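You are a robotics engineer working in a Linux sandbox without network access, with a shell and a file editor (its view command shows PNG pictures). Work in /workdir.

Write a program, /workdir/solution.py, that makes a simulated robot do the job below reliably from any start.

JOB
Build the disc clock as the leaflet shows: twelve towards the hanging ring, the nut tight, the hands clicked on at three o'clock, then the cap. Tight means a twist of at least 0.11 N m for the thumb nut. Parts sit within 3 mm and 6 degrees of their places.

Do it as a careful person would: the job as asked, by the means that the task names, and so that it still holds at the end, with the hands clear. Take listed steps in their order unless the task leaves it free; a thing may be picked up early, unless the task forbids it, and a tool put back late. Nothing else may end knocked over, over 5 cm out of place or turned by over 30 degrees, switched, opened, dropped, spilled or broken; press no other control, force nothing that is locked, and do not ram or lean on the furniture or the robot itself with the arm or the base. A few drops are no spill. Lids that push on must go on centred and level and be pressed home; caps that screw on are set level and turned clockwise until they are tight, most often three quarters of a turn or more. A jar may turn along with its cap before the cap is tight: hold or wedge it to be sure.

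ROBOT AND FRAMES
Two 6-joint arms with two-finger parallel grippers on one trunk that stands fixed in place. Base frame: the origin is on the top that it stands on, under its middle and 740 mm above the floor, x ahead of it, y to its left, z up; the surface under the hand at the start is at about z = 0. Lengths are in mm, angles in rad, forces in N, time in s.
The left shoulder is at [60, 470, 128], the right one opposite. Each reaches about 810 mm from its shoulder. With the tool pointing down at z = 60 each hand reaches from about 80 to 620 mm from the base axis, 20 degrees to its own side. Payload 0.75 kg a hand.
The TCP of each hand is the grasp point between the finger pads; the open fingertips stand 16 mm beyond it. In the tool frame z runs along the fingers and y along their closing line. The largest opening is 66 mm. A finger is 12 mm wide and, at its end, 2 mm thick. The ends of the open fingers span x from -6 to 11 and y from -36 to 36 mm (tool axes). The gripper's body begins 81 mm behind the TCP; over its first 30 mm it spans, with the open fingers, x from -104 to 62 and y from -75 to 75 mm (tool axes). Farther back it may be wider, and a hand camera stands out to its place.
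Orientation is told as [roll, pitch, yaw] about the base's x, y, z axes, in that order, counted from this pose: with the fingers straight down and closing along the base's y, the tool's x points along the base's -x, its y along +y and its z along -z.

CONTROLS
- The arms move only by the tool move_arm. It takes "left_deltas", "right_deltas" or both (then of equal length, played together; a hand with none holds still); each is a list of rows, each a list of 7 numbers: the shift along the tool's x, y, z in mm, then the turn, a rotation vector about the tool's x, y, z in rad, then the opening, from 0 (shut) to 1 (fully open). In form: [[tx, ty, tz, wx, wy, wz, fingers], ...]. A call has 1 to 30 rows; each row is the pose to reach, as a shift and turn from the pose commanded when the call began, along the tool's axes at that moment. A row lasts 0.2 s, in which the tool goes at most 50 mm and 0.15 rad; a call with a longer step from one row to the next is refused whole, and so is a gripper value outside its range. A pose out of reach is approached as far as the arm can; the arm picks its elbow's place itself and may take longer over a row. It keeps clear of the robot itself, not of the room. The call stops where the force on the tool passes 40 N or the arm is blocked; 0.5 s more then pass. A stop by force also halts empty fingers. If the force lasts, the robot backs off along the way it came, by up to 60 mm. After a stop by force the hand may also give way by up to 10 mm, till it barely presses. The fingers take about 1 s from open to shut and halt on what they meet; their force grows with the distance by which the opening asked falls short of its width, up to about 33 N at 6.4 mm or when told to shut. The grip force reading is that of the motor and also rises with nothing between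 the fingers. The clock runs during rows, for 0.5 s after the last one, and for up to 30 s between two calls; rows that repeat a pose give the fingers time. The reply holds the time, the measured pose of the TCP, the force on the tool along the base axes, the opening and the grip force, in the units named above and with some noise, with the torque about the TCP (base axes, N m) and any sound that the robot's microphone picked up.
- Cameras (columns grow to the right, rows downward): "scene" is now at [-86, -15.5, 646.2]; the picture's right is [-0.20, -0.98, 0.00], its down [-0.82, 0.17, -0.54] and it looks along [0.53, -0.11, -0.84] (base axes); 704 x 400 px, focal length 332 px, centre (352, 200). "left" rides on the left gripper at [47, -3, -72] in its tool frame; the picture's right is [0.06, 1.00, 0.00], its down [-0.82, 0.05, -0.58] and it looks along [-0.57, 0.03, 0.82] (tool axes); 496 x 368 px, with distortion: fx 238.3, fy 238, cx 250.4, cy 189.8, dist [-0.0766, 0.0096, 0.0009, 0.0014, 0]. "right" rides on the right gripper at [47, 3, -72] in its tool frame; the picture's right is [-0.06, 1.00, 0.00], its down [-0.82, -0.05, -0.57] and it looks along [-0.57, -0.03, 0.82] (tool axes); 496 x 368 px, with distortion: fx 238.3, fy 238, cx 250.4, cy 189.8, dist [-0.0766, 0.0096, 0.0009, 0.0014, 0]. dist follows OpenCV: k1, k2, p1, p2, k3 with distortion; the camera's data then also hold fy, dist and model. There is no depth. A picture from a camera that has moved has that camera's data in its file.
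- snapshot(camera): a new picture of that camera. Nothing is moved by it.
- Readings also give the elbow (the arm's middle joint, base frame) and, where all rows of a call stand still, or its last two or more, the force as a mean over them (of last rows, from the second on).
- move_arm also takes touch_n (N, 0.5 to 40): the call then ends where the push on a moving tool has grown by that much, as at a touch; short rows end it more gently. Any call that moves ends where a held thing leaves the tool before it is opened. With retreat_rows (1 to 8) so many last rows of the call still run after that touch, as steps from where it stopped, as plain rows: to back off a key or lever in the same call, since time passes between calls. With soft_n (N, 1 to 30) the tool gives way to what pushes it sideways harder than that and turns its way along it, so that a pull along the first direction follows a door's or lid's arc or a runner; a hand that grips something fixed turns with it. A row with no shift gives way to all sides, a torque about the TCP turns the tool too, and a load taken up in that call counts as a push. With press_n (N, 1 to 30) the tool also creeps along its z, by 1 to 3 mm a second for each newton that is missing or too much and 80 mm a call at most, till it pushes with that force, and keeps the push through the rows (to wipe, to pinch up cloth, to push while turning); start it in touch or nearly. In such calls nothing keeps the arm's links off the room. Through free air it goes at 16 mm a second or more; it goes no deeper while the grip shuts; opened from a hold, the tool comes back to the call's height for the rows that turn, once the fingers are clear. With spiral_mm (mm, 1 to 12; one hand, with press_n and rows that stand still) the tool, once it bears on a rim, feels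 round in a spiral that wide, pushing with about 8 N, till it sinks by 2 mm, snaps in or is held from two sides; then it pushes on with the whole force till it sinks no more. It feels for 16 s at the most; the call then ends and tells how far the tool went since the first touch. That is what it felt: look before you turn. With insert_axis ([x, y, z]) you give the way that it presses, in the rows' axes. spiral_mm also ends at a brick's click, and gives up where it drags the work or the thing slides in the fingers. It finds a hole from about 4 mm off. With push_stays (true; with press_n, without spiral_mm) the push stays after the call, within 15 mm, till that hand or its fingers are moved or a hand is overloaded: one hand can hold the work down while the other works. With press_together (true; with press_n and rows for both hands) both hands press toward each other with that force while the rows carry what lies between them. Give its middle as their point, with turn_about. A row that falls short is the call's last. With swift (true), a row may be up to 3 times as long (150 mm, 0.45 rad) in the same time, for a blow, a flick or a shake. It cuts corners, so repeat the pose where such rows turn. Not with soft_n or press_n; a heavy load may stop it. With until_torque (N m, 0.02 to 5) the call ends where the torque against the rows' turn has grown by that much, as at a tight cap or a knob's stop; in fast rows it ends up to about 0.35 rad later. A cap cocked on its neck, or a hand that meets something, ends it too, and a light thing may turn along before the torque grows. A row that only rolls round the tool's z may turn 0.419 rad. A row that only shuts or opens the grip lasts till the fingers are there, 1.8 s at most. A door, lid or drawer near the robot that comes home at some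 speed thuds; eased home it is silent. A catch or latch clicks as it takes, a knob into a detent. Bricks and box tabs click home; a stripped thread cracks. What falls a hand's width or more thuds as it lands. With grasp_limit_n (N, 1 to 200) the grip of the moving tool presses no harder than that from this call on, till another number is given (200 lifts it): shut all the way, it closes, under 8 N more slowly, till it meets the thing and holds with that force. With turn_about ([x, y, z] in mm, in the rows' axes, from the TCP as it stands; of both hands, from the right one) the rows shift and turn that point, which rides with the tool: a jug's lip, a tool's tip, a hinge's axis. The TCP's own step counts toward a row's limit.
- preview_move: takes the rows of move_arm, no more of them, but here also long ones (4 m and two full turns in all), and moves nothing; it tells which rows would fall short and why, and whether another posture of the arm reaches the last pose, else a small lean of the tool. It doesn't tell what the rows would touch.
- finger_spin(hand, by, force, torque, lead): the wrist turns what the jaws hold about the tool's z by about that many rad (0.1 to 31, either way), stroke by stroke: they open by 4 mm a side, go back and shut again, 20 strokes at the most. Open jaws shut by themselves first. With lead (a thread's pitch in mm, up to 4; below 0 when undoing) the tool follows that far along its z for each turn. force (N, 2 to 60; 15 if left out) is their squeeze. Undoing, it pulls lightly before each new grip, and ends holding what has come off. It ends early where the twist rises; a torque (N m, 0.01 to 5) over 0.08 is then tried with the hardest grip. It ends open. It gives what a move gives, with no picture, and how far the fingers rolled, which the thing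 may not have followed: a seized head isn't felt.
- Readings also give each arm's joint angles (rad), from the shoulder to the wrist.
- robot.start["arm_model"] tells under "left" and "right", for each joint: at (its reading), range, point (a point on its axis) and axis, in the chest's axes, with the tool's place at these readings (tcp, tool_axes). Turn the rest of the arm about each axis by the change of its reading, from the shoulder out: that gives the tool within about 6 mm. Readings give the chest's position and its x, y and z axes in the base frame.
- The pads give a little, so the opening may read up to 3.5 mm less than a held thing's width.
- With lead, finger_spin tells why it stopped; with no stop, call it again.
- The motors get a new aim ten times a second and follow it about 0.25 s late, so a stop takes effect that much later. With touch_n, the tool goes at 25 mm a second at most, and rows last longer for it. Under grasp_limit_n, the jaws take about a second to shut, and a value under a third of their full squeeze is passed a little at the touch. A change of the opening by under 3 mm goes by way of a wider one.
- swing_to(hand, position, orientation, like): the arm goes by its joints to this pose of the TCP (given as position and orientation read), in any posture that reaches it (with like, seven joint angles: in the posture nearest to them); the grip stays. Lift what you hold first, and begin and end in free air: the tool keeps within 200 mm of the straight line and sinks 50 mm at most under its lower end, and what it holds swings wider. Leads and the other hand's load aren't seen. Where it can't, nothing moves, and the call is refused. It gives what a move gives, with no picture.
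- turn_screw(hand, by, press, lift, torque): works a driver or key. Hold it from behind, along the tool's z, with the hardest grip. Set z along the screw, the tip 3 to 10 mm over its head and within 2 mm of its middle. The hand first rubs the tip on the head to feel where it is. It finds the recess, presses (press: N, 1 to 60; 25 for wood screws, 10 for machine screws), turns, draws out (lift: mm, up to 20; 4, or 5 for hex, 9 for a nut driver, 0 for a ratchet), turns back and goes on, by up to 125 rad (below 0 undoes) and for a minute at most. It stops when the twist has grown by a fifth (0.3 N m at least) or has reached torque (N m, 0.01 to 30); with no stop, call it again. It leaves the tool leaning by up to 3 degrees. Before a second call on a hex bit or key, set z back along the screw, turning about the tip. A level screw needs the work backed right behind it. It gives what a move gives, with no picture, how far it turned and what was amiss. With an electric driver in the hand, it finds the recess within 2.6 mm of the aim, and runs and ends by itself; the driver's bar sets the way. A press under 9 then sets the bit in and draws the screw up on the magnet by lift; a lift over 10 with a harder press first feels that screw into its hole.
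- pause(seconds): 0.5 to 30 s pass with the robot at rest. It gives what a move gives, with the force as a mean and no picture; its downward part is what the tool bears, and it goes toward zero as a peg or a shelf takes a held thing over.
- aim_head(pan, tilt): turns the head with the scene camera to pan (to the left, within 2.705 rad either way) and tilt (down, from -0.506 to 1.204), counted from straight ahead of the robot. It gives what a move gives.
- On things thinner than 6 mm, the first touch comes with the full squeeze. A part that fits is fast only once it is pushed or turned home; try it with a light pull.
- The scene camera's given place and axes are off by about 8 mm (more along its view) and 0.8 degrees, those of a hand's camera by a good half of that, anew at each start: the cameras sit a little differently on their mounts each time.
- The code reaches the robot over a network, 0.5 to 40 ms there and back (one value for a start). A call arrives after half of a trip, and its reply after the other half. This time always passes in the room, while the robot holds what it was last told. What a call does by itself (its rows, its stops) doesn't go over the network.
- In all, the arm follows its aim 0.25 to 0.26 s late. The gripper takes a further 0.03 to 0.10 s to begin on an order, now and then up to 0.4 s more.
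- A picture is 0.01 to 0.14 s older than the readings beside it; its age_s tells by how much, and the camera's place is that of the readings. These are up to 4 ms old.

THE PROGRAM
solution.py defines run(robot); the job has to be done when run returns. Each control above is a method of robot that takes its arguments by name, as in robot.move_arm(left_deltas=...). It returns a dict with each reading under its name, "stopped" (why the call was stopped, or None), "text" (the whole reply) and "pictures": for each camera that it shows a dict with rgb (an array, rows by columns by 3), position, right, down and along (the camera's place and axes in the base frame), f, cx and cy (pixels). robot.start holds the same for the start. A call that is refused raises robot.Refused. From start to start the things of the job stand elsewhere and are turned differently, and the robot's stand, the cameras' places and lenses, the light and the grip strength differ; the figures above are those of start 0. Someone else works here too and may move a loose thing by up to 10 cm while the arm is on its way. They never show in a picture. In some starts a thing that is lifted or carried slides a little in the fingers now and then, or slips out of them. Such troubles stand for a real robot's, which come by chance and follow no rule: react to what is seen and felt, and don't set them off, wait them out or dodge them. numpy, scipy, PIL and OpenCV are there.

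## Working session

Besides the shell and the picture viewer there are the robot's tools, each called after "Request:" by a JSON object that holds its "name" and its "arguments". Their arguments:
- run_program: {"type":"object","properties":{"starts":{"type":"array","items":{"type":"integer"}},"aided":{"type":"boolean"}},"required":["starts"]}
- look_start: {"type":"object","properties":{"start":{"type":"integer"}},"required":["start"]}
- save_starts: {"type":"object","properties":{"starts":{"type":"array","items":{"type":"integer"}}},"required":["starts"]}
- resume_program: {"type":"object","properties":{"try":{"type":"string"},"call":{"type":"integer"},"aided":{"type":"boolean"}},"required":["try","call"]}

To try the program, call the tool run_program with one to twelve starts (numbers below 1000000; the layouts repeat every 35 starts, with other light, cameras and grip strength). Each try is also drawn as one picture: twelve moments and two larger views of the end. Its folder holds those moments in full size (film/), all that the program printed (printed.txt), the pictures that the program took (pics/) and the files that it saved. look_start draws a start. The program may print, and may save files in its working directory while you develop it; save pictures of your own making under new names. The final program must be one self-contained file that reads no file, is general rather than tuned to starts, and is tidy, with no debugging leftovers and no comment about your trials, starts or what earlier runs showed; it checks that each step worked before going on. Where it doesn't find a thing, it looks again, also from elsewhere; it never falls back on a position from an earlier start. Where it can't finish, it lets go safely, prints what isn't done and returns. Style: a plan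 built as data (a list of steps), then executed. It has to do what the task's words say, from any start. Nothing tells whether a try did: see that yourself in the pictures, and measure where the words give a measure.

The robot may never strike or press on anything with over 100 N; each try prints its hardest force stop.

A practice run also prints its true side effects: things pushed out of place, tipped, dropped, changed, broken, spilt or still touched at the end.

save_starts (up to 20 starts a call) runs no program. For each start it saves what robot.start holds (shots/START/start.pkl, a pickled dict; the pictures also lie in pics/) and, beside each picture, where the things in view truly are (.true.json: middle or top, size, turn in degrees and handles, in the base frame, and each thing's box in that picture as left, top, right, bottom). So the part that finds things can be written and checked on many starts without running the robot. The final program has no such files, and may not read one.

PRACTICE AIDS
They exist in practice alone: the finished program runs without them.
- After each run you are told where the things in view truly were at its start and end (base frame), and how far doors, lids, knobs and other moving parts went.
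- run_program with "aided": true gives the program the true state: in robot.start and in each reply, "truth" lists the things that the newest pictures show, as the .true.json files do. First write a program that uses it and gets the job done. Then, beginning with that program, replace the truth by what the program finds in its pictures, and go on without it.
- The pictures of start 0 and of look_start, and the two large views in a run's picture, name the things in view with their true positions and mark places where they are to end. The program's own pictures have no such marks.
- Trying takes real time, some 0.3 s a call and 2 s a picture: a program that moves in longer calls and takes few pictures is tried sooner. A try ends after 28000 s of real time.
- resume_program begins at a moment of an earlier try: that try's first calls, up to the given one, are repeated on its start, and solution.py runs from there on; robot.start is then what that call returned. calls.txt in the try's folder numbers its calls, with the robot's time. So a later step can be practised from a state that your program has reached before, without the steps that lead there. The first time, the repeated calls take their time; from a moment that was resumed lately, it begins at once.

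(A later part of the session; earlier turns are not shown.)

```bash
cd /workdir && cat src/g_scout.py src/i_plan.py; cat devrun.py tl.py
```

```text
# ---------------------------------------------------------------- looking about

CARRY = 114.0                        # the height of the TCP at which hand and load pass over everything
PARK = {"left": tool_frame((280, 380, 220), 0), "right": tool_frame((280, -330, 220), 0)}
OPEN_SPACE = {"left": (230, 230, CARRY), "right": (230, -210, CARRY)}
HEAD_POSES = [(0.0, 1.12), (-0.45, 1.0), (0.45, 1.0), (0.0, 0.85)]


class Scout:
    """Takes the hands about the table and finds things on it."""

    def __init__(self, robot):
        link = self.link = Link(robot)
        self.survey = Survey(robot.start)
        self.room = Room(link, self.survey)
        self.arms = {side: Arm(link, self.survey, side) for side in PARK}
        self.ring_votes = np.zeros(4)
        self.first_glance, self.sought = None, set()
        self.laid = {}               # where parts were laid down

    def travel(self, arm, goal):
        """Up, across and down to goal, by the first way that has room enough."""
        start, end, room = arm.tool, arm.reach(goal), self.room
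        towards = unit((goal - start)[:3, 3] * [1, 1, 0])
        detour = [arm.frame_at(OPEN_SPACE[arm.side], joints[5]) for joints in (arm.joints, end)]
        wanted = min(15, room.clearance(arm, arm.joints) - 2, room.clearance(arm, end) - 2)
        best = -np.inf, None
        for slant, between in ((0, []), (0, detour), (60, []), (60, detour)):
            rise = [raised(start, min(CARRY, start[2, 3] + 16)), raised(shifted(start, slant * towards), CARRY)]
            postures = [arm.joints]
            try:
                for corner in rise * int(start[2, 3] < CARRY - 4) + between + [raised(goal, CARRY), goal]:
                    step = difference(self.survey.tool(arm.side, postures[-1]), corner)
                    if length(step[:3]) + 50 * length(step[3:]) > 1:
                        postures += arm.line(corner, 16.0 if corner is goal else 26.0, postures[-1])
                        postures.append(postures[-1])
            except Trouble:
                continue
            gap = min(room.clearance(arm, joints) for joints in postures)
            if gap > best[0]:
                best = gap, postures
            if gap >= wanted:
                break
        if best[1] is None:
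            raise Trouble(f"there is no way for the {arm.side} hand to {goal[:3, 3].round()}")
        arm.follow(best[1], hold=3)

    def park(self, arm):
        if apart(arm.tool[:3, 3], PARK[arm.side][:3, 3]) > 20 or arm.tool[2, 3] < 180:
            self.travel(arm, PARK[arm.side])

    def use(self, side):
        """The arm of this side, with the other one out of its way."""
        self.park(self.arms["left" if side == "right" else "right"])
        return self.arms[side]

    def approach(self, arm, spot, height, roll=0.0, back=0.0):
        """Goes to a comfortable place from which the hand's camera sees spot."""
        def cost(tool):
            return self.room.strain(arm, tool, roll) + abs(apart(tool[:3, 3], spot) - back) / 12

        self.travel(arm, min((arm.frame_at(spot * [1, 1, 0] + height * UP, each) @ frame((back + more, 0, 0))
                              for each in np.arange(-2.5, 2.6, 0.25) for more in (0, 25, -25, -50)), key=cost))

    def view(self, arm, spot, height, roll=0.0, back=0.0):
        self.approach(arm, spot, height, roll, back)
        return self.look(arm)

    def look(self, arm):
        """A picture of the hand's camera, placed by the landmarks."""
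        picture = arm.look()
        clear = picture.clear.copy()
        if arm.load:
            picture.hide_body(placed(picture.tool @ arm.held, at_height(circle(arm.load.radius + 2, 24)[0], 0)))
        self.room.hide_work(picture)
        if self.survey.sight_landmarks(picture):
            self.glance()
            self.survey.sight_landmarks(picture)
        picture.clear = clear
        return picture

    def glance(self, pose=HEAD_POSES[0]):
        """A picture of the head camera. Plaque and board are found anew if they are not where they were."""
        picture = self.room.glance(*pose)
        lost = (set(LANDMARKS) - self.survey.known).union(self.survey.sight_landmarks(picture))
        if [name for name in sorted(lost) if self.room.find_landmark(name, picture)]:
            self.survey.sight_landmarks(picture)
        return picture

    def take_bearings(self):
        for arm in self.arms.values():
            arm.opening = FULL_OPENING
            self.travel(arm, PARK[arm.side])
        for pose in HEAD_POSES:
            self.first_glance = self.glance(pose)
            if self.survey.known == set(LANDMARKS) and self.room.leaflet is not None:
                break
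        if self.survey.known != set(LANDMARKS):
            raise Trouble("the plaque or the parts board is not to be seen")

    def calibrate(self, side, views):
        """Shows the landmarks to a hand's camera. Each view names one, a height and a roll of the wrist."""
        arm, sightings = self.use(side), 0
        arm.opening = FULL_OPENING
        for name, height, roll in views:
            self.approach(arm, self.survey.place(name)[:3, 3], height, roll, back=35)
            if side not in self.survey.mounted:
                self.survey.measure_fingers(Picture(side, self.link.snapshot(side), arm.width))
            picture = self.look(arm)
            sightings += name in picture.landmarks
            if "plaque" in picture.landmarks:
                self.ring_votes = np.maximum(self.ring_votes, self.room.ring_scores(picture))
        if side not in self.survey.mounted or sightings < len(views) - 1:
            raise Trouble(f"the {side} hand's camera could not be matched with the table")

    def find_ring(self):
        """Turns the plaque's frame so that its x axis points to the hanging ring."""
        arm = self.use("right")
        for k in range(5):
            second, first = np.sort(self.ring_votes)[-2:]
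            if first > max(0.5, second + 0.25):
                self.survey.x[self.survey.index["plaque"][2]] += self.ring_votes.argmax() * np.pi / 2
                return
            if k < 4:
                picture = self.view(arm, placed(turned(self.room.plaque, k * np.pi / 2), RING), CARRY, back=20)
                self.ring_votes[k] = self.room.ring_scores(picture)[k]
        raise Trouble("the hanging ring is not to be seen")

    def candidates(self, arm, part, allowed):
        """Where the part may be: where it was laid down, then what pictures from more and more places suggest."""
        def search(picture, area, height, count, least):
            found = part.probe.search(picture, area, height, allowed, count=count)
            return [place for score, place in found if score > least]

        def on_table(picture, count, least):
            self.room.hide_leaflet(picture)
            self.room.hide_work(picture)
            return search(picture, TABLE, part.rest or BOARD_TOP / 2, count, least)

        if part in self.laid:
            yield self.laid.pop(part)
        if part.name not in self.sought:
            self.sought.add(part.name)
            self.survey.register(self.first_glance)
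            yield from on_table(self.first_glance, 1, 0.5)
        self.park(arm)
        yield from on_table(self.glance(), 3, 0.42)
        board, plaque = self.survey.place("board")[:3, 3], self.room.plaque[:3, 3]
        yield from search(self.view(arm, plaque, 140, back=20), (plaque[:2] - 80, plaque[:2] + 80),
                          self.room.ground(placed(self.room.plaque, RING / 2)), 3, 0.45)
        spots = {"right": [board, board + [0, -130, 0], board + [-120, 0, 0], board + [130, -80, 0]],
                 "left": [plaque + [0, 150, 0], plaque + [120, 250, 0]]}
        for spot in spots[arm.side]:
            yield from on_table(self.view(arm, spot, 150, back=20), 3, 0.35)
        self.park(arm)
        for pose in HEAD_POSES[1:]:
            yield from on_table(self.glance(pose), 3, 0.35)

    def find(self, arm, part):
        """Returns the part's frame and the close picture that shows it. A spot is looked at from two sides at most."""
        def looks(points):
            return sum(apart(points, spot) < 15 for spot in refuted)

        def allowed(points):
            free = self.room.may_lie(points) | (part is DIAL)
            return free & (apart(points, arm.chain.shoulder) < 590) & (looks(points) < 2)

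        arm.opening, refuted = FULL_OPENING, []
        for rough in self.candidates(arm, part, allowed):
            spot = rough[:3, 3]
            picture = self.view(arm, spot, max(100, self.room.ground(spot) + 90, 60 + 1.3 * part.radius),
                                roll=2.0 * looks(spot), back=part.radius // 30 * 8)
            (score, near), = part.probe.search(picture, (spot[:2] - 30, spot[:2] + 30), spot[2], allowed)
            for start in [near] * (score > 0.35) + [rough]:
                place = self.locate(part, picture, self.room.resting(part, start), 12)
                if place is not None and (part is not DIAL or part.probe.score(picture, place) > 0.62):
                    return place, picture
            refuted.append(spot)
        raise Trouble(f"the {part.name} is not to be found")

    def locate(self, part, picture, guesses, spread):
        """The part's frame in a close picture, if it lies about as in a guess, turned by up to spread degrees."""
        turns = np.arange(-spread, spread + 1, 3) * DEG if part.period else [0]
        fit = part.shape.fit(picture, picture.camera, [turned(guess, angle) for guess in guesses for angle in turns],
                             (14, 14), [2, 2, 1.2, 0.04, 0.04, 0.05], tries=3)
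        colours = part.probe.score(picture, fit.frame)
        return fit.frame if fit.quality > 0.55 and colours > 0 and fit.quality + colours / 2 > 0.8 else None

    def inspect(self, arm, part):
        """Looks at the clock from above. Returns the part's frame if it shows there, and the picture."""
        arm.opening = FULL_OPENING
        picture = self.view(arm, self.room.plaque[:3, 3], CARRY, roll=arm.joints[5], back=15)
        if "plaque" not in picture.landmarks:
            raise Trouble("the plaque does not show under the hand")
        seat = self.room.seat(part)
        guesses = [turned(seat, angle * DEG) for angle in (range(-18, 19, 3) if part.period else [0])]
        if part.radius > 30:
            fit = part.shape.fit(picture, picture.camera, guesses, (7, 7), [2, 2, 1, 0.05, 0.05, 0.05])
        else:
            guesses = [shifted(guess, lift * UP) for guess in guesses
                       for lift in np.arange(0, SPINDLE_TIP + 1 - part.seat, 1.5)]
            fit = part.shape.fit(picture, picture.camera, guesses, (2, 2), [0.7, 0.7, 1.5, 0.03, 0.03, 0.05], tries=3)
        return (fit.frame if fit.quality > 0.45 else None), picture


# ---------------------------------------------------------------- the plan

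ATTEMPTS = 6
LEFT_VIEWS = [("plaque", 170, 0), ("plaque", 120, 1.5), ("plaque", 120, -1.5)]
RIGHT_VIEWS = [("board", 190, 0), ("board", 130, 1.5), ("plaque", 120, 1.2), ("plaque", 120, -1.2)]
PLAN = [
    ("find the plaque and the parts board", Builder.take_bearings, ()),
    ("calibrate the left arm", Builder.calibrate, ("left", LEFT_VIEWS)),
    ("bring the plaque within reach", Builder.draw_plaque_near, ()),
    ("calibrate the right arm", Builder.calibrate, ("right", RIGHT_VIEWS)),
    ("find the hanging ring", Builder.find_ring, ()),
    ("press the movement into the plaque", Builder.mount, (MOVEMENT,)),
    ("put the spacer on", Builder.mount, (SPACER,)),
    ("lay the dial on, twelve towards the ring", Builder.mount, (DIAL,)),
    ("centre the dial on the spacer", Builder.seat_dial, ()),
    ("put the washer on", Builder.mount, (WASHER,)),
    ("start the nut on its thread", Builder.mount, (NUT, Builder.turn_nut)),
    ("screw the nut tight", Builder.tighten_nut, ()),
    ("see that the dial has stayed straight", Builder.keep_dial_straight, ()),
    ("click the hour hand on at three", Builder.mount, (HOUR_HAND,)),
    ("click the minute hand on at twelve", Builder.mount, (MINUTE_HAND,)),
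    ("press the cap on", Builder.mount, (CAP,)),
    ("take the hands clear", Builder.clear_hands, ()),
]


def perform(builder, action, arguments):
    """Does a step, and begins it anew after trouble. Returns the last trouble if it does not work out."""
    trouble = None
    for _ in range(ATTEMPTS):
        try:
            if trouble:
                builder.recover()
            action(builder, *arguments)
            return None
        except Trouble as error:
            trouble = error
    return trouble


def run(robot):
    builder = Builder(robot)
    for number, (_, action, arguments) in enumerate(PLAN):
        trouble = perform(builder, action, arguments)
        if trouble:
            perform(builder, Builder.recover, ())
            perform(builder, Builder.clear_hands, ())
            print(f"Gave up: {trouble}.")
            print("Not done: " + "; ".join(name for name, *_ in PLAN[number:-1]) + ".")
            return
    print("; ".join(["The clock is built"] + builder.doubts) + ".")
"""dev wrapper: logs calls, pictures and fits; saves the state before each step"""
import pickle,time,traceback,functools,copy,numpy as np,cv2
import lib
from lib import *
from dbg import tframe,truthplace
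np.set_printoptions(precision=1,suppress=True,linewidth=200)
NAMES={'movement':'clock movement','spacer':'rubber spacer','dial':'painted dial','washer':'brass washer','nut':'thumb nut','hour hand':'hour hand','minute hand':'minute hand','cap':'centre cap'}
PARTS={p.name:p for p in (MOVEMENT,SPACER,DIAL,WASHER,NUT,HOUR_HAND,MINUTE_HAND,CAP)}
G=dict(troubles=[],depth=0,pics=[],spy=None,log=None)
def log(*a): G['log'].write(f"{G['spy'].n:4d} "+' '*G['depth']+' '.join(str(x) for x in a)+'\n'); G['log'].flush()
def fr(f): return 'None' if f is None else f"{f[:3,3]} y{heading(f)/DEG:.1f} t{lean(f)/DEG:.1f}"
def tr(n):
    t=G['spy'].T.get(NAMES.get(n,n)); return '' if t is None else f"<{tframe(t)[:3,3]} y{heading(tframe(t))/DEG:.0f} t{t['tilt']}>"
class Spy:
    def __init__(s,robot):
        s.r=robot; s.start=robot.start; s.Refused=robot.Refused; s.T={}; s.calls=[]; s.n=0; s.note(robot.start)
    def note(s,r):
        for t in r.get('truth',[]): s.T[t['name']]=t
    def __getattr__(s,k):
        f=getattr(s.r,k)
        def g(**a):
            r=f(**a); s.n+=1
            if k=='snapshot': s.note(r)
            s.calls.append((s.n,k,a,{q:v for q,v in r.items() if q not in('pictures','truth')}))
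            for l in r['text'].split('\n'):
                if l.startswith(('heard','stopped')) or 'short' in l: log('!!',l[:150])
            return r
        return g
def wrap(cls,name,fmt=None,enter=None):
    f=getattr(cls,name)
    @functools.wraps(f)
    def g(self,*a,**k):
        if enter: log(name,'>',enter(self,*a,**k))
        G['depth']+=1
        try: r=f(self,*a,**k)
        finally: G['depth']-=1
        if fmt: log(name,fmt(self,r,*a,**k))
        return r
    setattr(cls,name,g)
def e6(arm,goal): d=difference(goal,arm.tool); return f"{d[:3]} {d[3:]/DEG}"
def keep(p):
    if not any(p is q for q in G['pics'][-3:]): p.n=G['spy'].n; p.fits=[]; p.truth=dict(G['spy'].T); G['pics'].append(p)
def reg(s,r,p,*a): keep(p)
_r=Survey.register
def _reg(s,p,*a): _r(s,p,*a); (keep(p) if not hasattr(p,'n') else 0); p.mount=None if p.name=='scene' else s.mount(p.name)
Survey.register=_reg
def _sl(s,r,p): p.plaque=s.place('plaque'); p.board=s.place('board'); return f"#{p.n} {p.name} {p.landmarks} {'MISSING '+str(r) if r else ''} pl {fr(p.plaque)} {tr('clock plaque')}"
wrap(Survey,'sight_landmarks',_sl)
wrap(Survey,'measure_fingers',lambda s,r,p:f"{s.mounted} {s.x[s.index[p.name]][8:11]}")
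def _fit(s,r,p,eye,g,*a,**k):
    if hasattr(p,'fits'): p.fits.append((np.vstack([e.found for _,e in r.edges]),r.frame,r.quality))
    return f"#{getattr(p,'n',0)} {fr(r.frame)} q{r.quality:.2f} s{r.surprise:.0f}"
wrap(Shape,'fit',_fit)
wrap(Probe,'search',lambda s,r,p,*a,**k:f"#{p.n} "+' '.join(f"{a:.2f}{f[:2,3].round()}" for a,f in r))
wrap(Scout,'travel',lambda s,r,arm,g:f"{arm.side} {g[:3,3]} J5 {arm.joints[5]:.2f} err {difference(g,arm.tool)[:3]} clr {s.room.clearance(arm,arm.joints):.0f} w{arm.width}")
wrap(Scout,'locate',lambda s,r,part,p,*a:f"{part.name} {fr(r)} {tr(part.name)}"+('' if r is None else f" probe {part.probe.score(p,r):.2f}"))
wrap(Builder,'check_hold',lambda s,r,arm,p,**k:f"{fr(arm.held)} w{arm.width}",lambda s,arm,p,**k:f"was {fr(arm.held)} truth-in-tool {placed(inverse(arm.tool),tframe(G['spy'].T[NAMES[arm.load.name]])[:3,3]) if NAMES[arm.load.name] in G['spy'].T else ''} {tr(arm.load.name)}")
wrap(Scout,'inspect',lambda s,r,arm,part:f"{part.name} {fr(None if r[0] is None else inverse(s.room.seat(part))@r[0])} {tr(part.name)} {tr('clock plaque')}")
for n in ('pick_up','put_on','lower','press_on'): wrap(Builder,n,None,lambda s,arm,part,*a:part.name)
wrap(Builder,'lay_down',None,lambda s,arm:arm.load.name)
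for n in ('shift_dial','turn_dial'): wrap(Builder,n,None,lambda s,*a:'')
def rel(n):
    T=G['spy'].T; return round(wrapped(heading(tframe(T[n]))-heading(tframe(T['clock plaque'])))/DEG) if n in T and 'clock plaque' in T else None
wrap(Builder,'twist_nut',lambda s,r,arm,tq:f"{tq} {r} before: nut {rel('thumb nut')} dial {rel('painted dial')} {st(arm)}")
_ti=Trouble.__init__
def _tinit(s,*a):
    _ti(s,*a); import sys
    if sys._getframe(1).f_code.co_name!='reach' or sys._getframe(3).f_code.co_name!='travel': log('TROUBLE',*a); G['troubles'].append(f"{G['spy'].n}:{a[0]}")
Trouble.__init__=_tinit
_rd=Arm.read
def _read(s,r): _rd(s,r); s.twist=r[s.side+'_ft_torque'][2]
Arm.read=_read
def st(arm):
    t=arm.tool; pl=arm.survey.place('plaque')[:3,3]
    if arm.load: where=f"part {placed(t,arm.held[:3,3])-pl}"
    else: p=placed(t,[0,0,16]); where=f"tip {p-pl if apart(p,pl)<30 else p}"
    return f"{where} F{arm.push_back:.1f} T{arm.twist:.2f} w{arm.width}"
wrap(Arm,'land',lambda s,r,end,pt,*a:f"{placed(s.tool,pt)-placed(s.survey.tool(s.side,end),pt)} {st(s)}")
wrap(Arm,'go',lambda s,r,g,*a,**k:f"err {difference(g,s.tool)[:3]} {st(s)}")
wrap(Arm,'come_down',lambda s,r,g,*a,**k:f"err {difference(g,s.tool)[:3]} {st(s)}")
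for n in ('push','wiggle','grip'): wrap(Arm,n,lambda s,r,a,*b,**k:f"{np.round(a,1)} {b if b else ''} {st(s)}")
wrap(Arm,'roll',lambda s,r,a,*b,**k:f"{a:.2f} {st(s)} J5 {s.joints[5]:.3f} lag {(s.aim[5]-s.joints[5])/DEG:.2f}")
_c=Arm.creep
def _creep(s,*a,**k):
    r=_c(s,*a,**k)
    import sys
    if sys._getframe(1).f_code.co_name=='lower': log('step',st(s))
    return r
Arm.creep=_creep
def save_state(b,k):
    P=lambda v:[p.name for p in v]
    arms={s:{q:(v.name if q=='load' and v else v) for q,v in a.__dict__.items() if q not in('link','survey','chain')} for s,a in b.arms.items()}
    room={q:v for q,v in b.room.__dict__.items() if q not in('link','survey','built')}
    rest={q:v for q,v in b.__dict__.items() if q not in('survey','room','arms','link','offered','clicked','laid')}
    pickle.dump(dict(S=b.survey,arms=arms,room=room,built=P(b.room.built),offered=P(b.offered),fits=b.link.snaps-b.link.pops,rest=rest,n=G['spy'].n,T=G['spy'].T),open(f'step{k}.pkl','wb'))
def load_state(spy,path):
    d=pickle.load(open(path,'rb')); b=Builder.__new__(Builder); b.survey=d['S']; b.__dict__.update(d['rest']); b.link=Link(spy)
    P=lambda k:[PARTS[n] for n in d.get(k,[])]
    b.room=Room(b.link,b.survey); b.room.__dict__.update(d['room']); b.room.built=P('built'); b.offered=P('offered'); b.link.snaps=d.get('fits',len(P('clicked'))); b.arms={}
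    for q in ('drags','doubts','missed'): b.__dict__.setdefault(q,[])
    b.laid={}
    for s,v in d['arms'].items():
        a=Arm.__new__(Arm); a.load=a.held=None; a.push_back=0; a.lead=np.zeros(6); a.__dict__.update(v); a.load=PARTS.get(a.load); a.link,a.survey,a.chain=b.link,b.survey,b.survey.chains[s]; b.arms[s]=a
    if 'sought' not in b.__dict__: b.sought=set(PARTS); b.origin=None; b.survey.mounted={'left','right'}
    spy.n=d['n']; spy.T.update(d['T']); return b
def dump():
    out=[]
    for p in G['pics']:
        q=copy.copy(p); q.__dict__.pop('edge_maps',None); q.rgb=p.rgb.astype('u1'); out.append(q)
    pickle.dump((out,G['spy'].calls),open('log.pkl','wb'))
def main(robot,first=0,last=99,state=None,extra=None):
    spy=G['spy']=Spy(robot); G['log']=open('log.txt','w'); t0=time.time()
    b=Builder(spy) if state is None else load_state(spy,f'/workdir/runs/{state}/step{first}.pkl')
    marks=[]
    try:
        for k,(name,action,args) in enumerate(lib.PLAN):
            if first<=k<=last:
                save_state(b,k); log('=====',k,name); marks.append(f'{k}@{spy.n}')
                t=lib.perform(b,action,args)
                if t: raise t
        save_state(b,last+1); marks.append(f'end@{spy.n}')
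        if extra: extra(b)
        print('OK',' '.join(marks),b.doubts,'snaps',b.link.snaps,'pops',b.link.pops)
    except Exception as e:
        log(traceback.format_exc()); print('FAIL',repr(e),' '.join(marks),spy.n)
    finally: dump(); print(G['troubles'][:12],'real',round(time.time()-t0),'cpu',round(time.process_time()))
import re,glob,pickle,sys,numpy as np,devrun,lib
from lib import *
from devrun import PARTS,NAMES
from dbg import tframe
devrun.log=lambda *a:None
lib.Shape.fit=lib.Shape.fit.__wrapped__
def sharp(f,p):
    v=inverse(p.camera)@f.frame
    m=np.concatenate([e.misses(p,v) for _,e in f.edges]); return (1/(1+(m/0.5)**2)).sum()/max(f.expected['thing'],25)
for d in sorted(glob.glob('runs/03[0-9]*')):
    try: L=open(d+'/log.txt').read().split('\n')
    except: continue
    P=None; prev=''
    for l in L:
        m=re.search(r'^ *(\d+) +locate (washer|hour hand|minute hand) \[(.*?)\] y(\S+)',l)
        if m:
            P=P or {p.n:p for p in pickle.load(open(d+'/log.pkl','rb'))[0]}
            p=P.get(int(m[1]))
            if p is None: continue
            p.rgb=p.rgb.astype('f4'); part=PARTS[m[2]]; x=np.array(m[3].split(),float); out=[]
            if x[2]>30: continue
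            for z in (0,9,17):
                c=p.camera[:3,3]; g=level_frame(c+(x-c)*(c[2]-z)/(c[2]-x[2]),float(m[4])*DEG)
                f=part.shape.fit(p,p.camera,[g],(6,6),[2,2,1.0,.02,.02,.05])
                out.append(f"{z}: q{f.quality:.2f} m{sharp(f,p):.2f} s{f.surprise:4.1f}")
            print(d[5:],m[1],m[2][:4],'cam',round(p.camera[2,3]),'true',p.truth[NAMES[m[2]]]['foot_top_z'][0],' | '.join(out))
```

```bash
cd /workdir && cat src/h_builder.py
```

```text
# ---------------------------------------------------------------- the work

EASY_REACH = 548.0                   # from the right shoulder to the plaque's middle
HELD_UP = 3.0                        # the force reading above which a part that is lowered has met something
NUT_STROKE = 2.35                    # the wrist rolls from minus this to plus this
CLICK_FORCES = 3, 5, 7, 10, 13
TRIAL_TWISTS = 0.2, 0.2, 0.18, 0.17  # N m, well over the 0.11 that count as tight
LIGHT_SQUEEZE = 16                   # N


class Builder(Scout):
    """Fetches and mounts the parts."""

    def __init__(self, robot):
        super().__init__(robot)
        self.offered = []            # the parts that were brought to the clock
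        self.origin = None           # where the part in hand was taken
        self.missed = []             # where the tool has just failed to take a part
        self.doubts = []             # what could not be made sure of

    def draw_plaque_near(self):
        """Pulls the plaque by its pocket towards the right arm, if that could hardly reach it."""
        plaque, shoulder = self.room.plaque, self.arms["right"].chain.shoulder
        way = (shoulder - plaque[:3, 3]) * [1, 1, 0]
        if length(way) < EASY_REACH + 8:
            return
        arm, shift = self.use("left"), unit(way) * min(length(way) - EASY_REACH, 44)
        start = min((level_frame(plaque[:3, 3], np.arctan2(way[1], way[0])) @ grip(15.5, side) for side in (-90, 90)),
                    key=lambda tool: self.room.strain(arm, tool))
        arm.opening = 20
        self.travel(arm, shifted(start, 15 * UP))
        for stretch in (0, length(shift) + 15, length(shift) + 8):
            arm.go(shifted(start, unit(way) * stretch), 5)
        self.survey.reset("plaque", shifted(plaque, shift), 8, 8 * DEG)
        self.let_go(arm)
        arm.opening = FULL_OPENING
        self.view(arm, self.room.plaque[:3, 3], 130, back=35)
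        if apart(self.room.plaque[:3, 3], shoulder) > EASY_REACH + 25:
            raise Trouble("the plaque is too far from the right arm")

    # ------------------------------------------------------------ taking parts

    def grasp(self, part, place, grip):
        """The tool's frame for this grip. A round part that leans is taken from straight above."""
        if part.period and 3.5 * DEG < lean(place) < 15 * DEG:
            return place @ grip
        tool = level_frame(placed(place, UP * part.height / 2) - UP * part.height / 2, heading(place)) @ grip
        if part.period or place[2, 3] > self.room.ground(place[:3, 3]) + 4:
            return tool
        tips = placed(tool, [[x, y * part.width / 2, FINGER_END] for x in (-3, 10) for y in (-1.4, -1, 1, 1.4)])
        return shifted(tool, UP * max(0, (self.room.ground(tips) + 0.3 - tips[:, 2]).max()))

    def choose_grip(self, arm, part, place, picture):
        """The grip that has room at the fingertips and suits the arm both here and at the clock.

        Beside something tall the hand may lean. A grip that has missed is shunned.
        """
        room = self.room
        beside = [[x, side * (part.width / 2 + y), FINGER_END - 2]
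                  for x in range(-5, 13, 2) for y in range(4, 15, 2) for side in (-1, 1)]

        def cost(grip):
            tool, end = self.grasp(part, place, grip), room.seat(part) @ grip
            total = room.strain(arm, tool) + room.strain(arm, shifted(tool, 25 * UP)) + 80 * lean(grip)
            total += 12 * sum(length(difference(tool, each)[3:]) < 0.4 for each in self.missed)
            if part.period > np.pi:
                total += room.strain(arm, end) + room.strain(arm, raised(end, CARRY))
                total += 8 * abs(np.sin(tool_yaw(grip))) * (part is not DIAL)
            if not part.period:
                total += 150 * picture.clutter(placed(tool, beside))
                if lean(place) > 10 * DEG:
                    total += 300 * (place[:3, 2] @ tool[:3, 1] / np.sin(lean(place))) ** 2
            return total

        best = min(part.grips, key=cost)
        if cost(best) > 25:
            best = min([best] + [pitched(grip, angle * DEG) for grip in part.grips for angle in (-18, 18)], key=cost)
        if cost(best) == np.inf:
            raise Trouble(f"the {part.name} is out of reach")
        return best

    def pick_up(self, arm, part, place, picture):
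        """Takes the part that the picture shows at about this place, and lifts it a little."""
        arm.opening = min(part.width + 15, FULL_OPENING)
        for _ in range(2):
            rough, grip = place, self.choose_grip(arm, part, place, picture)
            self.travel(arm, self.grasp(part, rough, grip) @ frame((0, 0, -part.height - 12)))
            place = self.locate(part, self.look(arm), [rough] + self.room.resting(part, rough), 3)
            if place is None:
                raise Trouble(f"the {part.name} is no longer where it was seen")
            if not part.period:
                place = turned(place, heading(rough) - heading(place))
            if length(place[:3, 2] - rough[:3, 2]) < 0.2:
                break
        tool = self.grasp(part, place, grip)
        self.missed.append(tool)
        arm.come_down(tool, part.height + 4)
        held = inverse(arm.tool) @ place
        held[1, 3] = (inverse(tool) @ place)[1, 3]
        arm.grip(0)
        self.survey.loosen("board", [1, 1, 0.5 * DEG])
        if abs(arm.width + 1 - part.width) > 3.5:
            raise Trouble(f"the fingers did not get hold of the {part.name}")
        arm.load, arm.held, self.origin, self.missed = part, held, place, []
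        arm.go(tool @ frame((0, 0, -14)), 4)
        self.check_hold(arm, arm.look(), first=True)

    def check_hold(self, arm, picture, first=False):
        """Finds in the picture where the load sits in the fingers. After the first time it can only have slid."""
        part, mount = arm.load, self.survey.mount(arm.side)
        self.check_width(arm)
        turns = np.arange(-9, 10, 3) * DEG if part.period > np.pi else [0]
        guesses = [shifted(turned(arm.held, angle), sunk * UP) for angle in turns for sunk in ([0] if first else [0, 2, 4])]
        fit = part.shape.fit(picture, mount, guesses, (3, 8) if first else (2, 1),
                             [1.2 if first else 0.5, 0.5, 1.0, 0.015, 0.03, 0.05])
        if fit.quality < 0.7:
            guesses = [nudged(fit.frame, np.array([0, 0, sunk, 0, pitch * DEG, 0]))
                       for sunk in (-2, 1, 4, 7) for pitch in range(-30, 31, 6)]
            slid = part.shape.fit(picture, mount, guesses, (3, 22), [2, 0.8, 3, 0.015, 0.1, 0.05], tries=3)
            fit = slid if slid.quality > max(0.6, fit.quality + 0.2) else fit
        if fit.quality < 0.4:
            raise Trouble(f"the {part.name} does not show in the fingers")
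        arm.held = fit.frame
        if lean(arm.held) > (12 if part.period else 7) * DEG:
            raise Trouble(f"the {part.name} does not sit straight in the fingers")

    def check_width(self, arm):
        part = arm.load
        if arm.width < part.width - 5:
            arm.load = None
            raise Trouble(f"the {part.name} slipped out of the fingers")

    def lay_down(self, arm):
        """Puts the load on a free, flat spot near where it was taken."""
        part, room, home = arm.load, self.room, self.origin[:3, 3]
        if apart(home, room.plaque[:3, 3]) < PLAQUE_HALF:
            home = np.array(OPEN_SPACE[arm.side])
        picture = self.view(arm, home, CARRY, roll=arm.joints[5])
        self.check_width(arm)
        here, best = arm.tool, (np.inf, None)
        middle = placed(here @ arm.held, UP * part.height / 2)
        above = max(here[2, 3] - middle[2] + part.height / 2, FINGER_END) + 0.5
        disc = at_height(np.vstack([circle(radius, 16)[0] for radius in np.linspace(3, part.extent + 12, 6)]), 0)
        for shift in np.vstack([at_height(circle(distance, 12)[0], 0) for distance in (10, 35, 60, 85, 120)]):
            area = middle * [1, 1, 0] + shift + disc
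            ground = room.ground(area)
            if np.ptp(ground) == 0 and ground[0] <= BOARD_TOP and room.may_lie(area).all():
                tool = shifted(here, shift + UP * (ground[0] + above - here[2, 3]))
                cost = 200 * picture.clutter(area + ground[0] * UP) + room.strain(arm, tool)
                cost += length(shift) / 20 + 4 * (ground[0] == 0)
                best = min(best, (cost, tool), key=lambda each: each[0])
        if best[1] is None:
            raise Trouble(f"there is no free spot for the {part.name}")
        hover = part.extent * np.sin(lean(arm.held)) + 8
        self.travel(arm, shifted(best[1], (hover + 8) * UP))
        arm.come_down(best[1], hover)
        lying = best[1] @ arm.held
        self.laid[part] = level_frame(lying[:3, 3], heading(lying))
        self.let_go(arm)

    def let_go(self, arm):
        """Stops pressing, opens the fingers a little and lifts them."""
        arm.load = None
        if abs(arm.push_back) > HELD_UP:
            arm.push(0)
        if arm.opening == 0:
            arm.grip(arm.width + 11)
        arm.go(shifted(arm.tool, 18 * UP), 5)

    def recover(self):
        """After trouble: lays down what is carried and lifts the hands."""
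        for arm in self.arms.values():
            if arm.load:
                self.lay_down(arm)
            elif arm.tool[2, 3] < CARRY - 20:
                self.let_go(arm)

    def clear_hands(self):
        for arm in self.arms.values():
            self.park(arm)

    # ------------------------------------------------------------ mounting parts

    def mount(self, part, finish=None):
        """Fetches the part, puts it on the clock and checks that it is there. finish is done before letting go."""
        arm = self.use(part.hand)
        place, picture = self.inspect(arm, part) if part in self.offered else (None, None)
        if not self.is_placed(part, place):
            self.pick_up(arm, part, *((place, picture) if place is not None else self.find(arm, part)))
            self.put_on(arm, part)
            if finish:
                finish(self, arm)
            self.let_go(arm)
            place, _ = self.inspect(arm, part)
        if not self.is_placed(part, place):
            raise Trouble(f"the {part.name} is not in its place")
        self.secure(arm, part)
        self.room.built.append(part)

    def is_placed(self, part, place):
        if place is None:
            return False
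        off = inverse(self.room.seat(part)) @ place
        return (length(off[:2, 3]) < 5 and off[2, 3] < part.slack and lean(off) < 6 * DEG
                and abs(heading(off)) < 5.5 * DEG)

    def put_on(self, arm, part):
        """Carries the load to the clock and lowers it into its place."""
        def goal(height, spin):
            return shifted(turned(self.room.seat(part), spin), UP * (height - part.seat)) @ inverse(arm.held)

        def strain(spin):
            return sum(self.room.strain(arm, raised(goal(part.seat, spin), height), -NUT_STROKE * (part is NUT))
                       for height in (0, CARRY))

        spin = min(np.arange(0, 2 * np.pi - 0.01, part.period or 15 * DEG), key=strain)
        for _ in range(3):
            self.travel(arm, raised(goal(part.entry + 12, spin), CARRY - 14))
            self.offered.append(part)
            picture = self.look(arm)
            self.check_hold(arm, picture)
            if "plaque" in picture.landmarks and apart(arm.tool[:3, 3], goal(0, spin)[:3, 3]) < 9:
                break
        else:
            raise Trouble("the plaque does not show under the hand")

        def posture(height):
            return arm.reach(goal(min(height, part.entry - 1), spin), above=max(height - part.entry + 1, 0))

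        arm.follow(arm.line(goal(part.entry + 12, spin), 8, arm.joints), trust=0)
        arm.land(posture(part.entry + 4), arm.held[:3, 3], 0.6, 6)
        self.survey.loosen("plaque", [2, 2, 2 * DEG])
        if part is NUT:
            arm.grip(0, LIGHT_SQUEEZE)
        self.lower(arm, part, posture)
        arm.load = None

    def lower(self, arm, part, posture):
        """Goes down step by step through the postures, and wiggles where the load is held up."""
        level, snaps, wiggles = part.entry + 4, self.link.snaps, [1.5, 2.2, 3.0, 3.0]
        floor = part.seat + max(0, FINGER_END - arm.held[2, 3]) + 7 * (part is NUT)
        while level > floor - 14:
            self.check_width(arm)
            spot, held_up = placed(arm.tool, arm.held[:3, 3]), arm.push_back > HELD_UP
            if spot[2] < floor + (3.5 if held_up or self.link.snaps > snaps else 1.2):
                if not part.clicks or self.click_home(arm, snaps, CLICK_FORCES[:2 if wiggles else None]):
                    return
                if part is MOVEMENT and spot[2] < floor + 1.5:
                    return
                if spot[2] < floor + 1.2 and self.click_home(arm, snaps, CLICK_FORCES[2:]):
                    return
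                arm.push(3)
                held_up = True
            if not held_up:
                arm.creep(posture(level - part.step) - posture(level))
                level -= part.step
            elif wiggles:
                arm.wiggle(spot - self.room.plaque[:3, 3], wiggles.pop(0))
            else:
                break
        raise Trouble(f"the {part.name} does not go on")

    def click_home(self, arm, snaps, forces=CLICK_FORCES):
        """Presses till more than so many snaps were heard, and no harder: that could lever the movement out."""
        for force in forces:
            if self.link.snaps == snaps:
                arm.push(force)
        return self.link.snaps > snaps

    def secure(self, arm, part):
        """Sees to it that, by ear, all fits up to this part's hold. The movement is pressed home through the dial."""
        def missing():
            return sum(each.clicks for each in parts) - len(self.doubts) - self.link.snaps + self.link.pops

        parts = {*self.room.built, part}
        base = DIAL if DIAL in parts else part
        for top in (base, part if part.clicks else base) * 2:
            if missing() <= 0:
                return
            self.press_on(arm, top)
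            if not self.is_placed(part, self.inspect(arm, part)[0]):
                raise Trouble(f"the {part.name} is not in its place")
        self.doubts += [f"a click is missing at or under the {part.name}, though it was pressed"] * missing()

    def press_on(self, arm, part):
        """Presses with the fingertips on a part of the clock, to both sides of the spindle and clear of the blades."""
        top, snaps = DIAL_FACE if part is DIAL else part.seat + part.height, self.link.snaps
        tool = min((self.room.plaque @ grip(top, degrees) for degrees in range(45, 360, 90)),
                   key=lambda each: self.room.strain(arm, each))
        arm.opening = part.straddle
        self.travel(arm, raised(tool, CARRY - 6))
        arm.come_down(tool, CARRY - 12 - tool[2, 3])
        self.click_home(arm, snaps)
        self.let_go(arm)

    def seat_dial(self):
        """Sees to it that the dial lies flat round the spacer's collar, with twelve towards the ring."""
        arm = self.use(DIAL.hand)
        for _ in range(7):
            dial, _ = self.inspect(arm, DIAL)
            if dial is None:
                raise Trouble("the dial does not show on the clock")
            off = (self.room.plaque - dial)[:3, 3] * [1, 1, 0]
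            if lean(dial) > 1.3 * DEG or length(off) > 1.5:
                self.shift_dial(arm, dial, off)
            elif abs(wrapped(heading(dial) - heading(self.room.seat(DIAL)))) > 2.0 * DEG:
                self.turn_dial(arm, dial)
            else:
                return
            self.survey.loosen("plaque", [2, 2, 1 * DEG])
        raise Trouble("the dial does not come to lie flat and straight")

    def shift_dial(self, arm, dial, off):
        """Pushes the dial by its rim till its hole drops over the collar. On the collar it lies aslant."""
        way = unit(off - 40 * dial[:3, 2] * [1, 1, 0])
        rim = level_frame((dial[:3, 3] - DIAL_RADIUS * way) * [1, 1, 0], np.arctan2(way[1], way[0]))
        faces = [(rim @ grip(31, degrees, np.array([-depth, 0, 0]), along), penalty) for degrees, along, depth, penalty
                 in ((180, 0, 9.2, 0), (0, 0, 2.8, 2), (90, 3.5, 4, 4), (-90, 3.5, 4, 4))]
        touch = min(faces, key=lambda face: self.room.strain(arm, face[0]) + face[1])[0]
        arm.opening = 0
        self.travel(arm, shifted(touch, -7 * way))
        arm.go(shifted(touch, (length(off) + 1.2) * way), 1.5)
        arm.go(shifted(touch, -7 * way), 4)

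    def turn_dial(self, arm, dial):
        """Shuts the fingers where a stud belongs, which brings it there."""
        straight = level_frame(dial[:3, 3] * [1, 1, 0] + DIAL.seat * UP, heading(self.room.seat(DIAL)))
        tool = min((straight @ grip(5, 90 * k + side, stud) for k, stud in enumerate(STUDS) for side in (0, 180)),
                   key=lambda each: self.room.strain(arm, each))
        arm.opening = DIAL.width + 12 + 2 * length(placed(dial, STUDS[0]) - placed(straight, STUDS[0]))
        self.travel(arm, shifted(tool, 20 * UP))
        arm.come_down(tool, 12)
        arm.grip(0, LIGHT_SQUEEZE)
        self.let_go(arm)

    # ------------------------------------------------------------ the nut

    def take_nut(self, arm, roll, along, tips, squeeze):
        """Grips the nut on its thread, with the wrist at this roll and the fingertips at this height."""
        def goal():
            return arm.frame_at(self.room.plaque[:3, 3] + UP * (tips + FINGER_END), roll) @ frame((-along, 0, 0))

        self.survey.loosen("plaque", [1.5, 1.5, 2 * DEG])
        if arm.opening == 0:
            arm.push(0)
            arm.grip(NUT.width + 11)
            arm.roll(roll - arm.joints[5])
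            self.look(arm)
            arm.go(goal(), 2)
        else:
            arm.opening = NUT.width + 15
            self.travel(arm, shifted(goal(), 22 * UP))
            self.look(arm)
            arm.come_down(goal(), 14)
        arm.grip(0, squeeze)
        if abs(arm.width + 1 - NUT.width) > 2.5:
            raise Trouble("the fingers did not get hold of the nut")

    def turn_nut(self, arm):
        """One stroke, pressing so that the plaque stays put. Tells whether the nut resisted."""
        arm.push(3)
        return bool(arm.roll(NUT_STROKE - arm.joints[5], 0.25, until_torque=0.06))

    def twist_nut(self, arm, torque):
        """A slow stroke with the hardest grip. Tells whether the nut, and not the washer, has borne this torque."""
        self.let_go(arm)
        self.secure(arm, NUT)
        self.take_nut(arm, -0.3, 3.0, 44.0, FULL_SQUEEZE)
        arm.push(3)
        stopped = arm.roll(0.6, 0.03, until_torque=torque)
        return "torque" in str(stopped) and arm.tool[2, 3] - FINGER_END > NUT.seat + 1

    def tighten_nut(self):
        """Runs the nut down with a light grip, which does not lever the movement out, and tries it twice over."""
        arm = self.use(NUT.hand)
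        for _ in range(14):
            self.take_nut(arm, -NUT_STROKE, 0.5, 45.0, LIGHT_SQUEEZE)
            borne = 0
            for torque in TRIAL_TWISTS if self.turn_nut(arm) else ():
                borne += self.twist_nut(arm, torque)
                if borne == 2:
                    self.let_go(arm)
                    self.secure(arm, NUT)
                    return
        raise Trouble("the nut does not get tight")

    def keep_dial_straight(self):
        """If the nut has dragged the dial round, it is slackened, the dial is set right and it is tightened again."""
        arm = self.use(NUT.hand)
        for _ in range(3):
            dial, _ = self.inspect(arm, DIAL)
            if dial is not None and abs(wrapped(heading(dial) - heading(self.room.plaque))) < 4.5 * DEG:
                return
            self.take_nut(arm, 1.0, 2.0, 43.5, FULL_SQUEEZE)
            arm.push(3)
            arm.roll(-2.0, 0.08)
            self.let_go(arm)
            self.seat_dial()
            self.tighten_nut()
        raise Trouble("the dial turns with the nut")
```

```bash
cd /workdir && cat lg.py pv.py && python3 lg.py 037_start6 442 560 'sight_land|travel|search' 170 | head -120
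```

```text
import sys,re
run,a,b=sys.argv[1],int(sys.argv[2]),int(sys.argv[3]); drop=sys.argv[4] if len(sys.argv)>4 else 'zzzz'; w=int(sys.argv[5]) if len(sys.argv)>5 else 150
steps=[]
def flush():
    global steps
    if steps: print('   steps',' '.join(steps)); steps=[]
for l in open(f'/workdir/runs/{run}/log.txt'):
    try: n=int(l[:4])
    except ValueError: n=a
    if a<=n<=b and not re.search(drop,l):
        m=re.search(r'step part \[(.*?)\] F(\S+)',l)
        if m: x=m[1].split(); steps.append(f"({x[0]},{x[1]},{x[2]} F{m[2]})"); continue
        flush(); l=re.sub(r' +',' ',l.strip()).replace('[ ','[').replace(' ]',']').replace('sight_landmarks','lm').replace("'",''); print(l[:w])
flush()
"""pv.py run n[,n..] [scale] [x0,y0,x1,y1] [gamma] [cols]: logged pictures with their fits"""
import sys,pickle,numpy as np,cv2
from dbg import *
def main(items,sc=2,box=None,gamma=1,cols=2,dots=True):
    ims=[];cache={}
    for run,n in items:
        if run not in cache: cache[run]=pickle.load(open(f'/workdir/runs/{run}/log.pkl','rb'))[0]
        p=[p for p in cache[run] if p.n==n][-1]
        im=show(p,None,sc,None,gamma,mask=False)
        if dots:
            for (f,fr,q),c in zip(p.fits,[(0,255,0),(0,0,255),(255,255,0),(255,0,255)]*3):
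                for a in f: cv2.circle(im,tuple(int(v) for v in (a+.5)*sc),1,c,-1)
        if box: im=im[int(box[1]*sc):int(box[3]*sc),int(box[0]*sc):int(box[2]*sc)]
        ims.append(label(im,f'{run} #{n}'))
    tile(ims,cols)
if __name__=='__main__':
    a=sys.argv; items=[(x.split(':')[0],int(n)) for x in a[1].split('+') for n in x.split(':')[1].split(',')]
    main(items,float(a[2]) if len(a)>2 else 1.5,[int(v) for v in a[3].split(',')] if len(a)>3 and a[3]!='-' else None,float(a[4]) if len(a)>4 else 1,int(a[5]) if len(a)>5 else 2,len(a)<7)
442 fit #442 [198.6 34.3 60.3] y-5.0 t0.6 q0.95 s0
442 inspect minute hand [0.1 -0.1 0.3] y0.4 t0.6 <[191.6 31.1 60.] y-5 t0> <[192. 30.9 0.] y-6 t0>
442 ===== 15 press the cap on
444 fit #444 [165.6 -255.4 8.5] y-0.0 t1.6 q0.95 s1
444 locate cap [165.6 -255.4 8.5] y-0.0 t1.6 <[158. -259. 9.] y66 t0> probe 1.00
444 pick_up > cap
446 fit #446 [165.7 -255.8 8.3] y-0.0 t1.8 q0.96 s0
446 locate cap [165.7 -255.8 8.3] y-0.0 t1.8 <[158. -259. 9.] y66 t0> probe 1.00
448 land [-0.8 -0.5 -2.1] tip [166.9 -254.3 24.7] F-0.2 T-0.02 w28.0
451 push 0 tip [167.6 -254.3 11.3] F-1.7 T0.01 w28.0
451 come_down err [-0.1 -0.6 0.] tip [167.6 -254.3 11.3] F-1.7 T0.01 w28.0
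452 grip 0 tip [167.4 -253.9 11.8] F-0.3 T0.03 w11.5
453 go err [0.4 1.2 3.9] part [-32.1 -288.5 26.2] F-1.7 T0.08 w11.5
454 check_hold > was [2.4 -0. 19.] y-134.3 t1.7 truth-in-tool [10.3 2.6 18.1] <[159. -258. 27.] y66 t0>
454 fit #454 [1.9 -0.1 20.3] y-134.2 t2.7 q1.00 s2
454 check_hold [1.9 -0.1 20.3] y-134.2 t2.7 w11.5
454 put_on > cap
456 check_hold > was [1.9 -0.1 20.3] y-134.2 t2.7 truth-in-tool [7.5 4.1 19.1] <[190. 31. 90.] y91 t3>
456 fit #456 [1.6 -0.1 21.1] y-134.2 t3.1 q0.68 s1
456 fit #456 [-0.3 -0.2 25.8] y-134.3 t1.1 q0.94 s2
456 check_hold [-0.3 -0.2 25.8] y-134.3 t1.1 w11.5
462 land [-0.4 -0.4 -1.] part [-0.3 0.1 76.1] F-0.3 T-0.01 w11.5
462 lower > cap
   steps (0.3,-0.6,73.9 F-0.2) (0.3,0.8,73.8 F0.7) (0.5,0.,69.2 F1.1)
466 push 3 part [0.4 -0.1 68.8] F0.9 T0.04 w11.5
467 push 5 part [-1.9 -0.8 65.6] F2.6 T-0.03 w11.5
468 push 7 part [-2.2 -1.6 65.2] F8.7 T0.02 w11.5
469 push 10 part [-2.5 -2.6 63.9] F11.6 T-0.05 w11.7
470 push 13 part [-3.7 -4.5 59.6] F12.2 T0.01 w11.8
471 push 3 part [-4.4 -5.8 58.9] F1.6 T-0.04 w11.7
473 wiggle [0.5 0. 69.2] (1.5,) part [-7.9 -7.4 57.2] F0.1 T0.01 w11.7
474 push 3 part [-8.2 -6.9 57.1] F0.3 T-0.01 w11.7
475 push 5 part [-8.6 -6.8 56.3] F4.2 T0.00 w11.7
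476 push 7 part [-9. -8. 54.4] F7.9 T-0.06 w11.8
477 push 10 part [-9.4 -8.6 51.] F10.6 T0.01 w11.8
478 push 13 part [-9.5 -8.7 50.6] F15.1 T0.07 w11.8
479 push 3 part [-10.1 -9.1 50.7] F2.9 T0.03 w11.8
485 wiggle [-7.9 -7.4 57.2] (2.2,) part [-3. -4.2 49.4] F1.9 T-0.02 w11.8
486 push 3 part [-3. -4.3 49.3] F2.3 T0.02 w11.8
487 push 5 part [-3. -4.4 49.] F8.7 T-0.01 w11.8
488 push 7 part [-2.9 -4.4 48.9] F10.6 T-0.02 w11.8
489 push 10 part [-3. -4.4 48.9] F13.7 T-0.02 w11.8
490 push 13 part [-3. -4.4 48.9] F15.6 T-0.02 w11.8
491 push 3 part [-3.1 -4.1 49.3] F7.0 T-0.04 w11.8
494 wiggle [-3. -4.2 49.4] (3.0,) part [-5.2 -0.8 47.1] F0.4 T0.01 w11.8
495 push 3 part [-5.9 -2.1 45.9] F0.7 T0.07 w11.8
496 push 5 part [-6.9 -1.7 43.4] F3.9 T0.03 w11.8
497 push 7 part [-10.6 -2.3 37.4] F4.6 T-0.05 w11.8
498 push 10 part [-12.8 -2.5 33.8] F10.6 T-0.02 w11.8
499 push 13 part [-13.8 -3.3 31.7] F13.7 T-0.05 w11.8
500 push 3 part [-14.2 -3.4 31.7] F4.4 T-0.05 w11.8
505 wiggle [-5.2 -0.8 47.1] (3.0,) part [-9.4 -6. 31.2] F3.0 T-0.01 w11.8
506 push 3 part [-9.5 -5.9 31.2] F1.7 T0.01 w11.8
507 push 5 part [-9.5 -5.9 31.2] F7.3 T0.01 w11.8
508 push 7 part [-9.5 -5.7 31.2] F8.8 T-0.01 w11.8
509 push 10 part [-9.6 -5.7 31.1] F12.1 T-0.03 w11.8
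510 push 13 part [-9.7 -5.5 31.] F16.3 T0.02 w11.8
511 push 7 part [-9.9 -5.3 31.1] F11.2 T0.01 w11.8
512 push 10 part [-9.9 -5.2 31.2] F13.7 T-0.02 w11.8
513 push 13 part [-10. -5. 31.1] F16.3 T0.00 w11.8
514 push 3 part [-10.3 -5. 31.1] F3.8 T-0.03 w11.8
514 TROUBLE the cap does not go on
514 lay_down > cap
519 land [0.6 0.1 -2.2] part [-75.4 -297.4 15.4] F0.3 T0.00 w11.8
522 push 0 part [-75.4 -297.8 9.3] F-1.6 T0.00 w11.8
522 come_down err [0.6 -0.5 -0.2] part [-75.4 -297.8 9.3] F-1.6 T0.00 w11.8
523 grip 22.8 tip [132.3 -264.7 19.9] F-1.1 T0.04 w22.7
524 go err [-0.8 1. 3.3] tip [131.5 -263.5 41.2] F-1.7 T-0.04 w22.7
526 fit #526 [210.5 46.8 76.] y-3.4 t0.9 q0.09 s11
526 inspect cap None <[126. -265. 9.] y90 t0> <[209. 46.6 0.] y-4 t0>
528 fit #528 [131.7 -262.1 8.6] y-0.0 t1.2 q1.00 s0
528 locate cap [131.7 -262.1 8.6] y-0.0 t1.2 <[126. -265. 9.] y90 t0> probe 1.00
528 pick_up > cap
530 fit #530 [132.1 -262.5 8.8] y-0.0 t1.3 q0.91 s0
530 locate cap [132.1 -262.5 8.8] y-0.0 t1.3 <[126. -265. 9.] y90 t0> probe 1.00
532 land [0.1 -0.9 0.6] tip [132.8 -260.6 27.9] F-0.2 T-0.03 w28.0
535 push 0 tip [132.4 -259.1 14.1] F-0.8 T-0.02 w28.0
535 come_down err [-0.3 0.5 2.3] tip [132.4 -259.1 14.1] F-0.8 T-0.02 w28.0
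536 grip 0 tip [132.7 -259.2 14.3] F-0.1 T-0.02 w11.4
537 go err [-0.5 1.1 3.9] part [-79.5 -308.8 24.3] F-1.7 T-0.02 w11.4
538 check_hold > was [3.4 -0.1 21.3] y-105.1 t1.3 truth-in-tool [7.1 4.5 20.6] <[126. -264. 25.] y90 t1>
538 fit #538 [2.3 -0.3 22.6] y-105.2 t2.0 q1.00 s2
538 check_hold [2.3 -0.3 22.6] y-105.2 t2.0 w11.4
538 put_on > cap
540 check_hold > was [2.3 -0.3 22.6] y-105.2 t2.0 truth-in-tool [6.6 1. 20.9] <[208. 43. 90.] y85 t2>
540 fit #540 [1.9 -0.2 24.] y-105.2 t3.0 q0.71 s2
540 check_hold [1.9 -0.2 24.] y-105.2 t3.0 w11.4
547 land [0.2 -0.8 -2.2] part [0.3 -0.3 74.8] F-0.2 T0.02 w11.4
547 lower > cap
   steps (0.5,0.1,74.7 F0.5) (0.9,1.3,71.6 F1.0) (0.7,0.9,69.3 F8.1)
551 push 3 part [0.2 0.4 66.9] F0.1 T0.02 w11.4
552 push 5 part [0.2 0.9 66.6] F6.1 T0.02 w11.4
553 !! heard: snap
553 push 7 part [0.3 0.5 66.] F8.9 T0.02 w11.4
554 push 0 tip [0.5 1.6 73.7] F-3.2 T0.01 w11.4
555 grip 22.4 tip [1.5 1.6 73.8] F-0.8 T0.02 w22.2
556 go err [-0.4 -0.5 -2.8] tip [1.1 1. 89.] F-1.8 T0.02 w22.2
558 fit #558 [210.6 45.3 70.8] y-3.4 t0.5 q0.95 s2
558 inspect cap [0.1 -0.8 1.5] y0.0 t0.5 <[208. 43. 69.] y85 t0> <[208. 42.6 0.] y-4 t0>
558 ===== 16 take the hands clear
```

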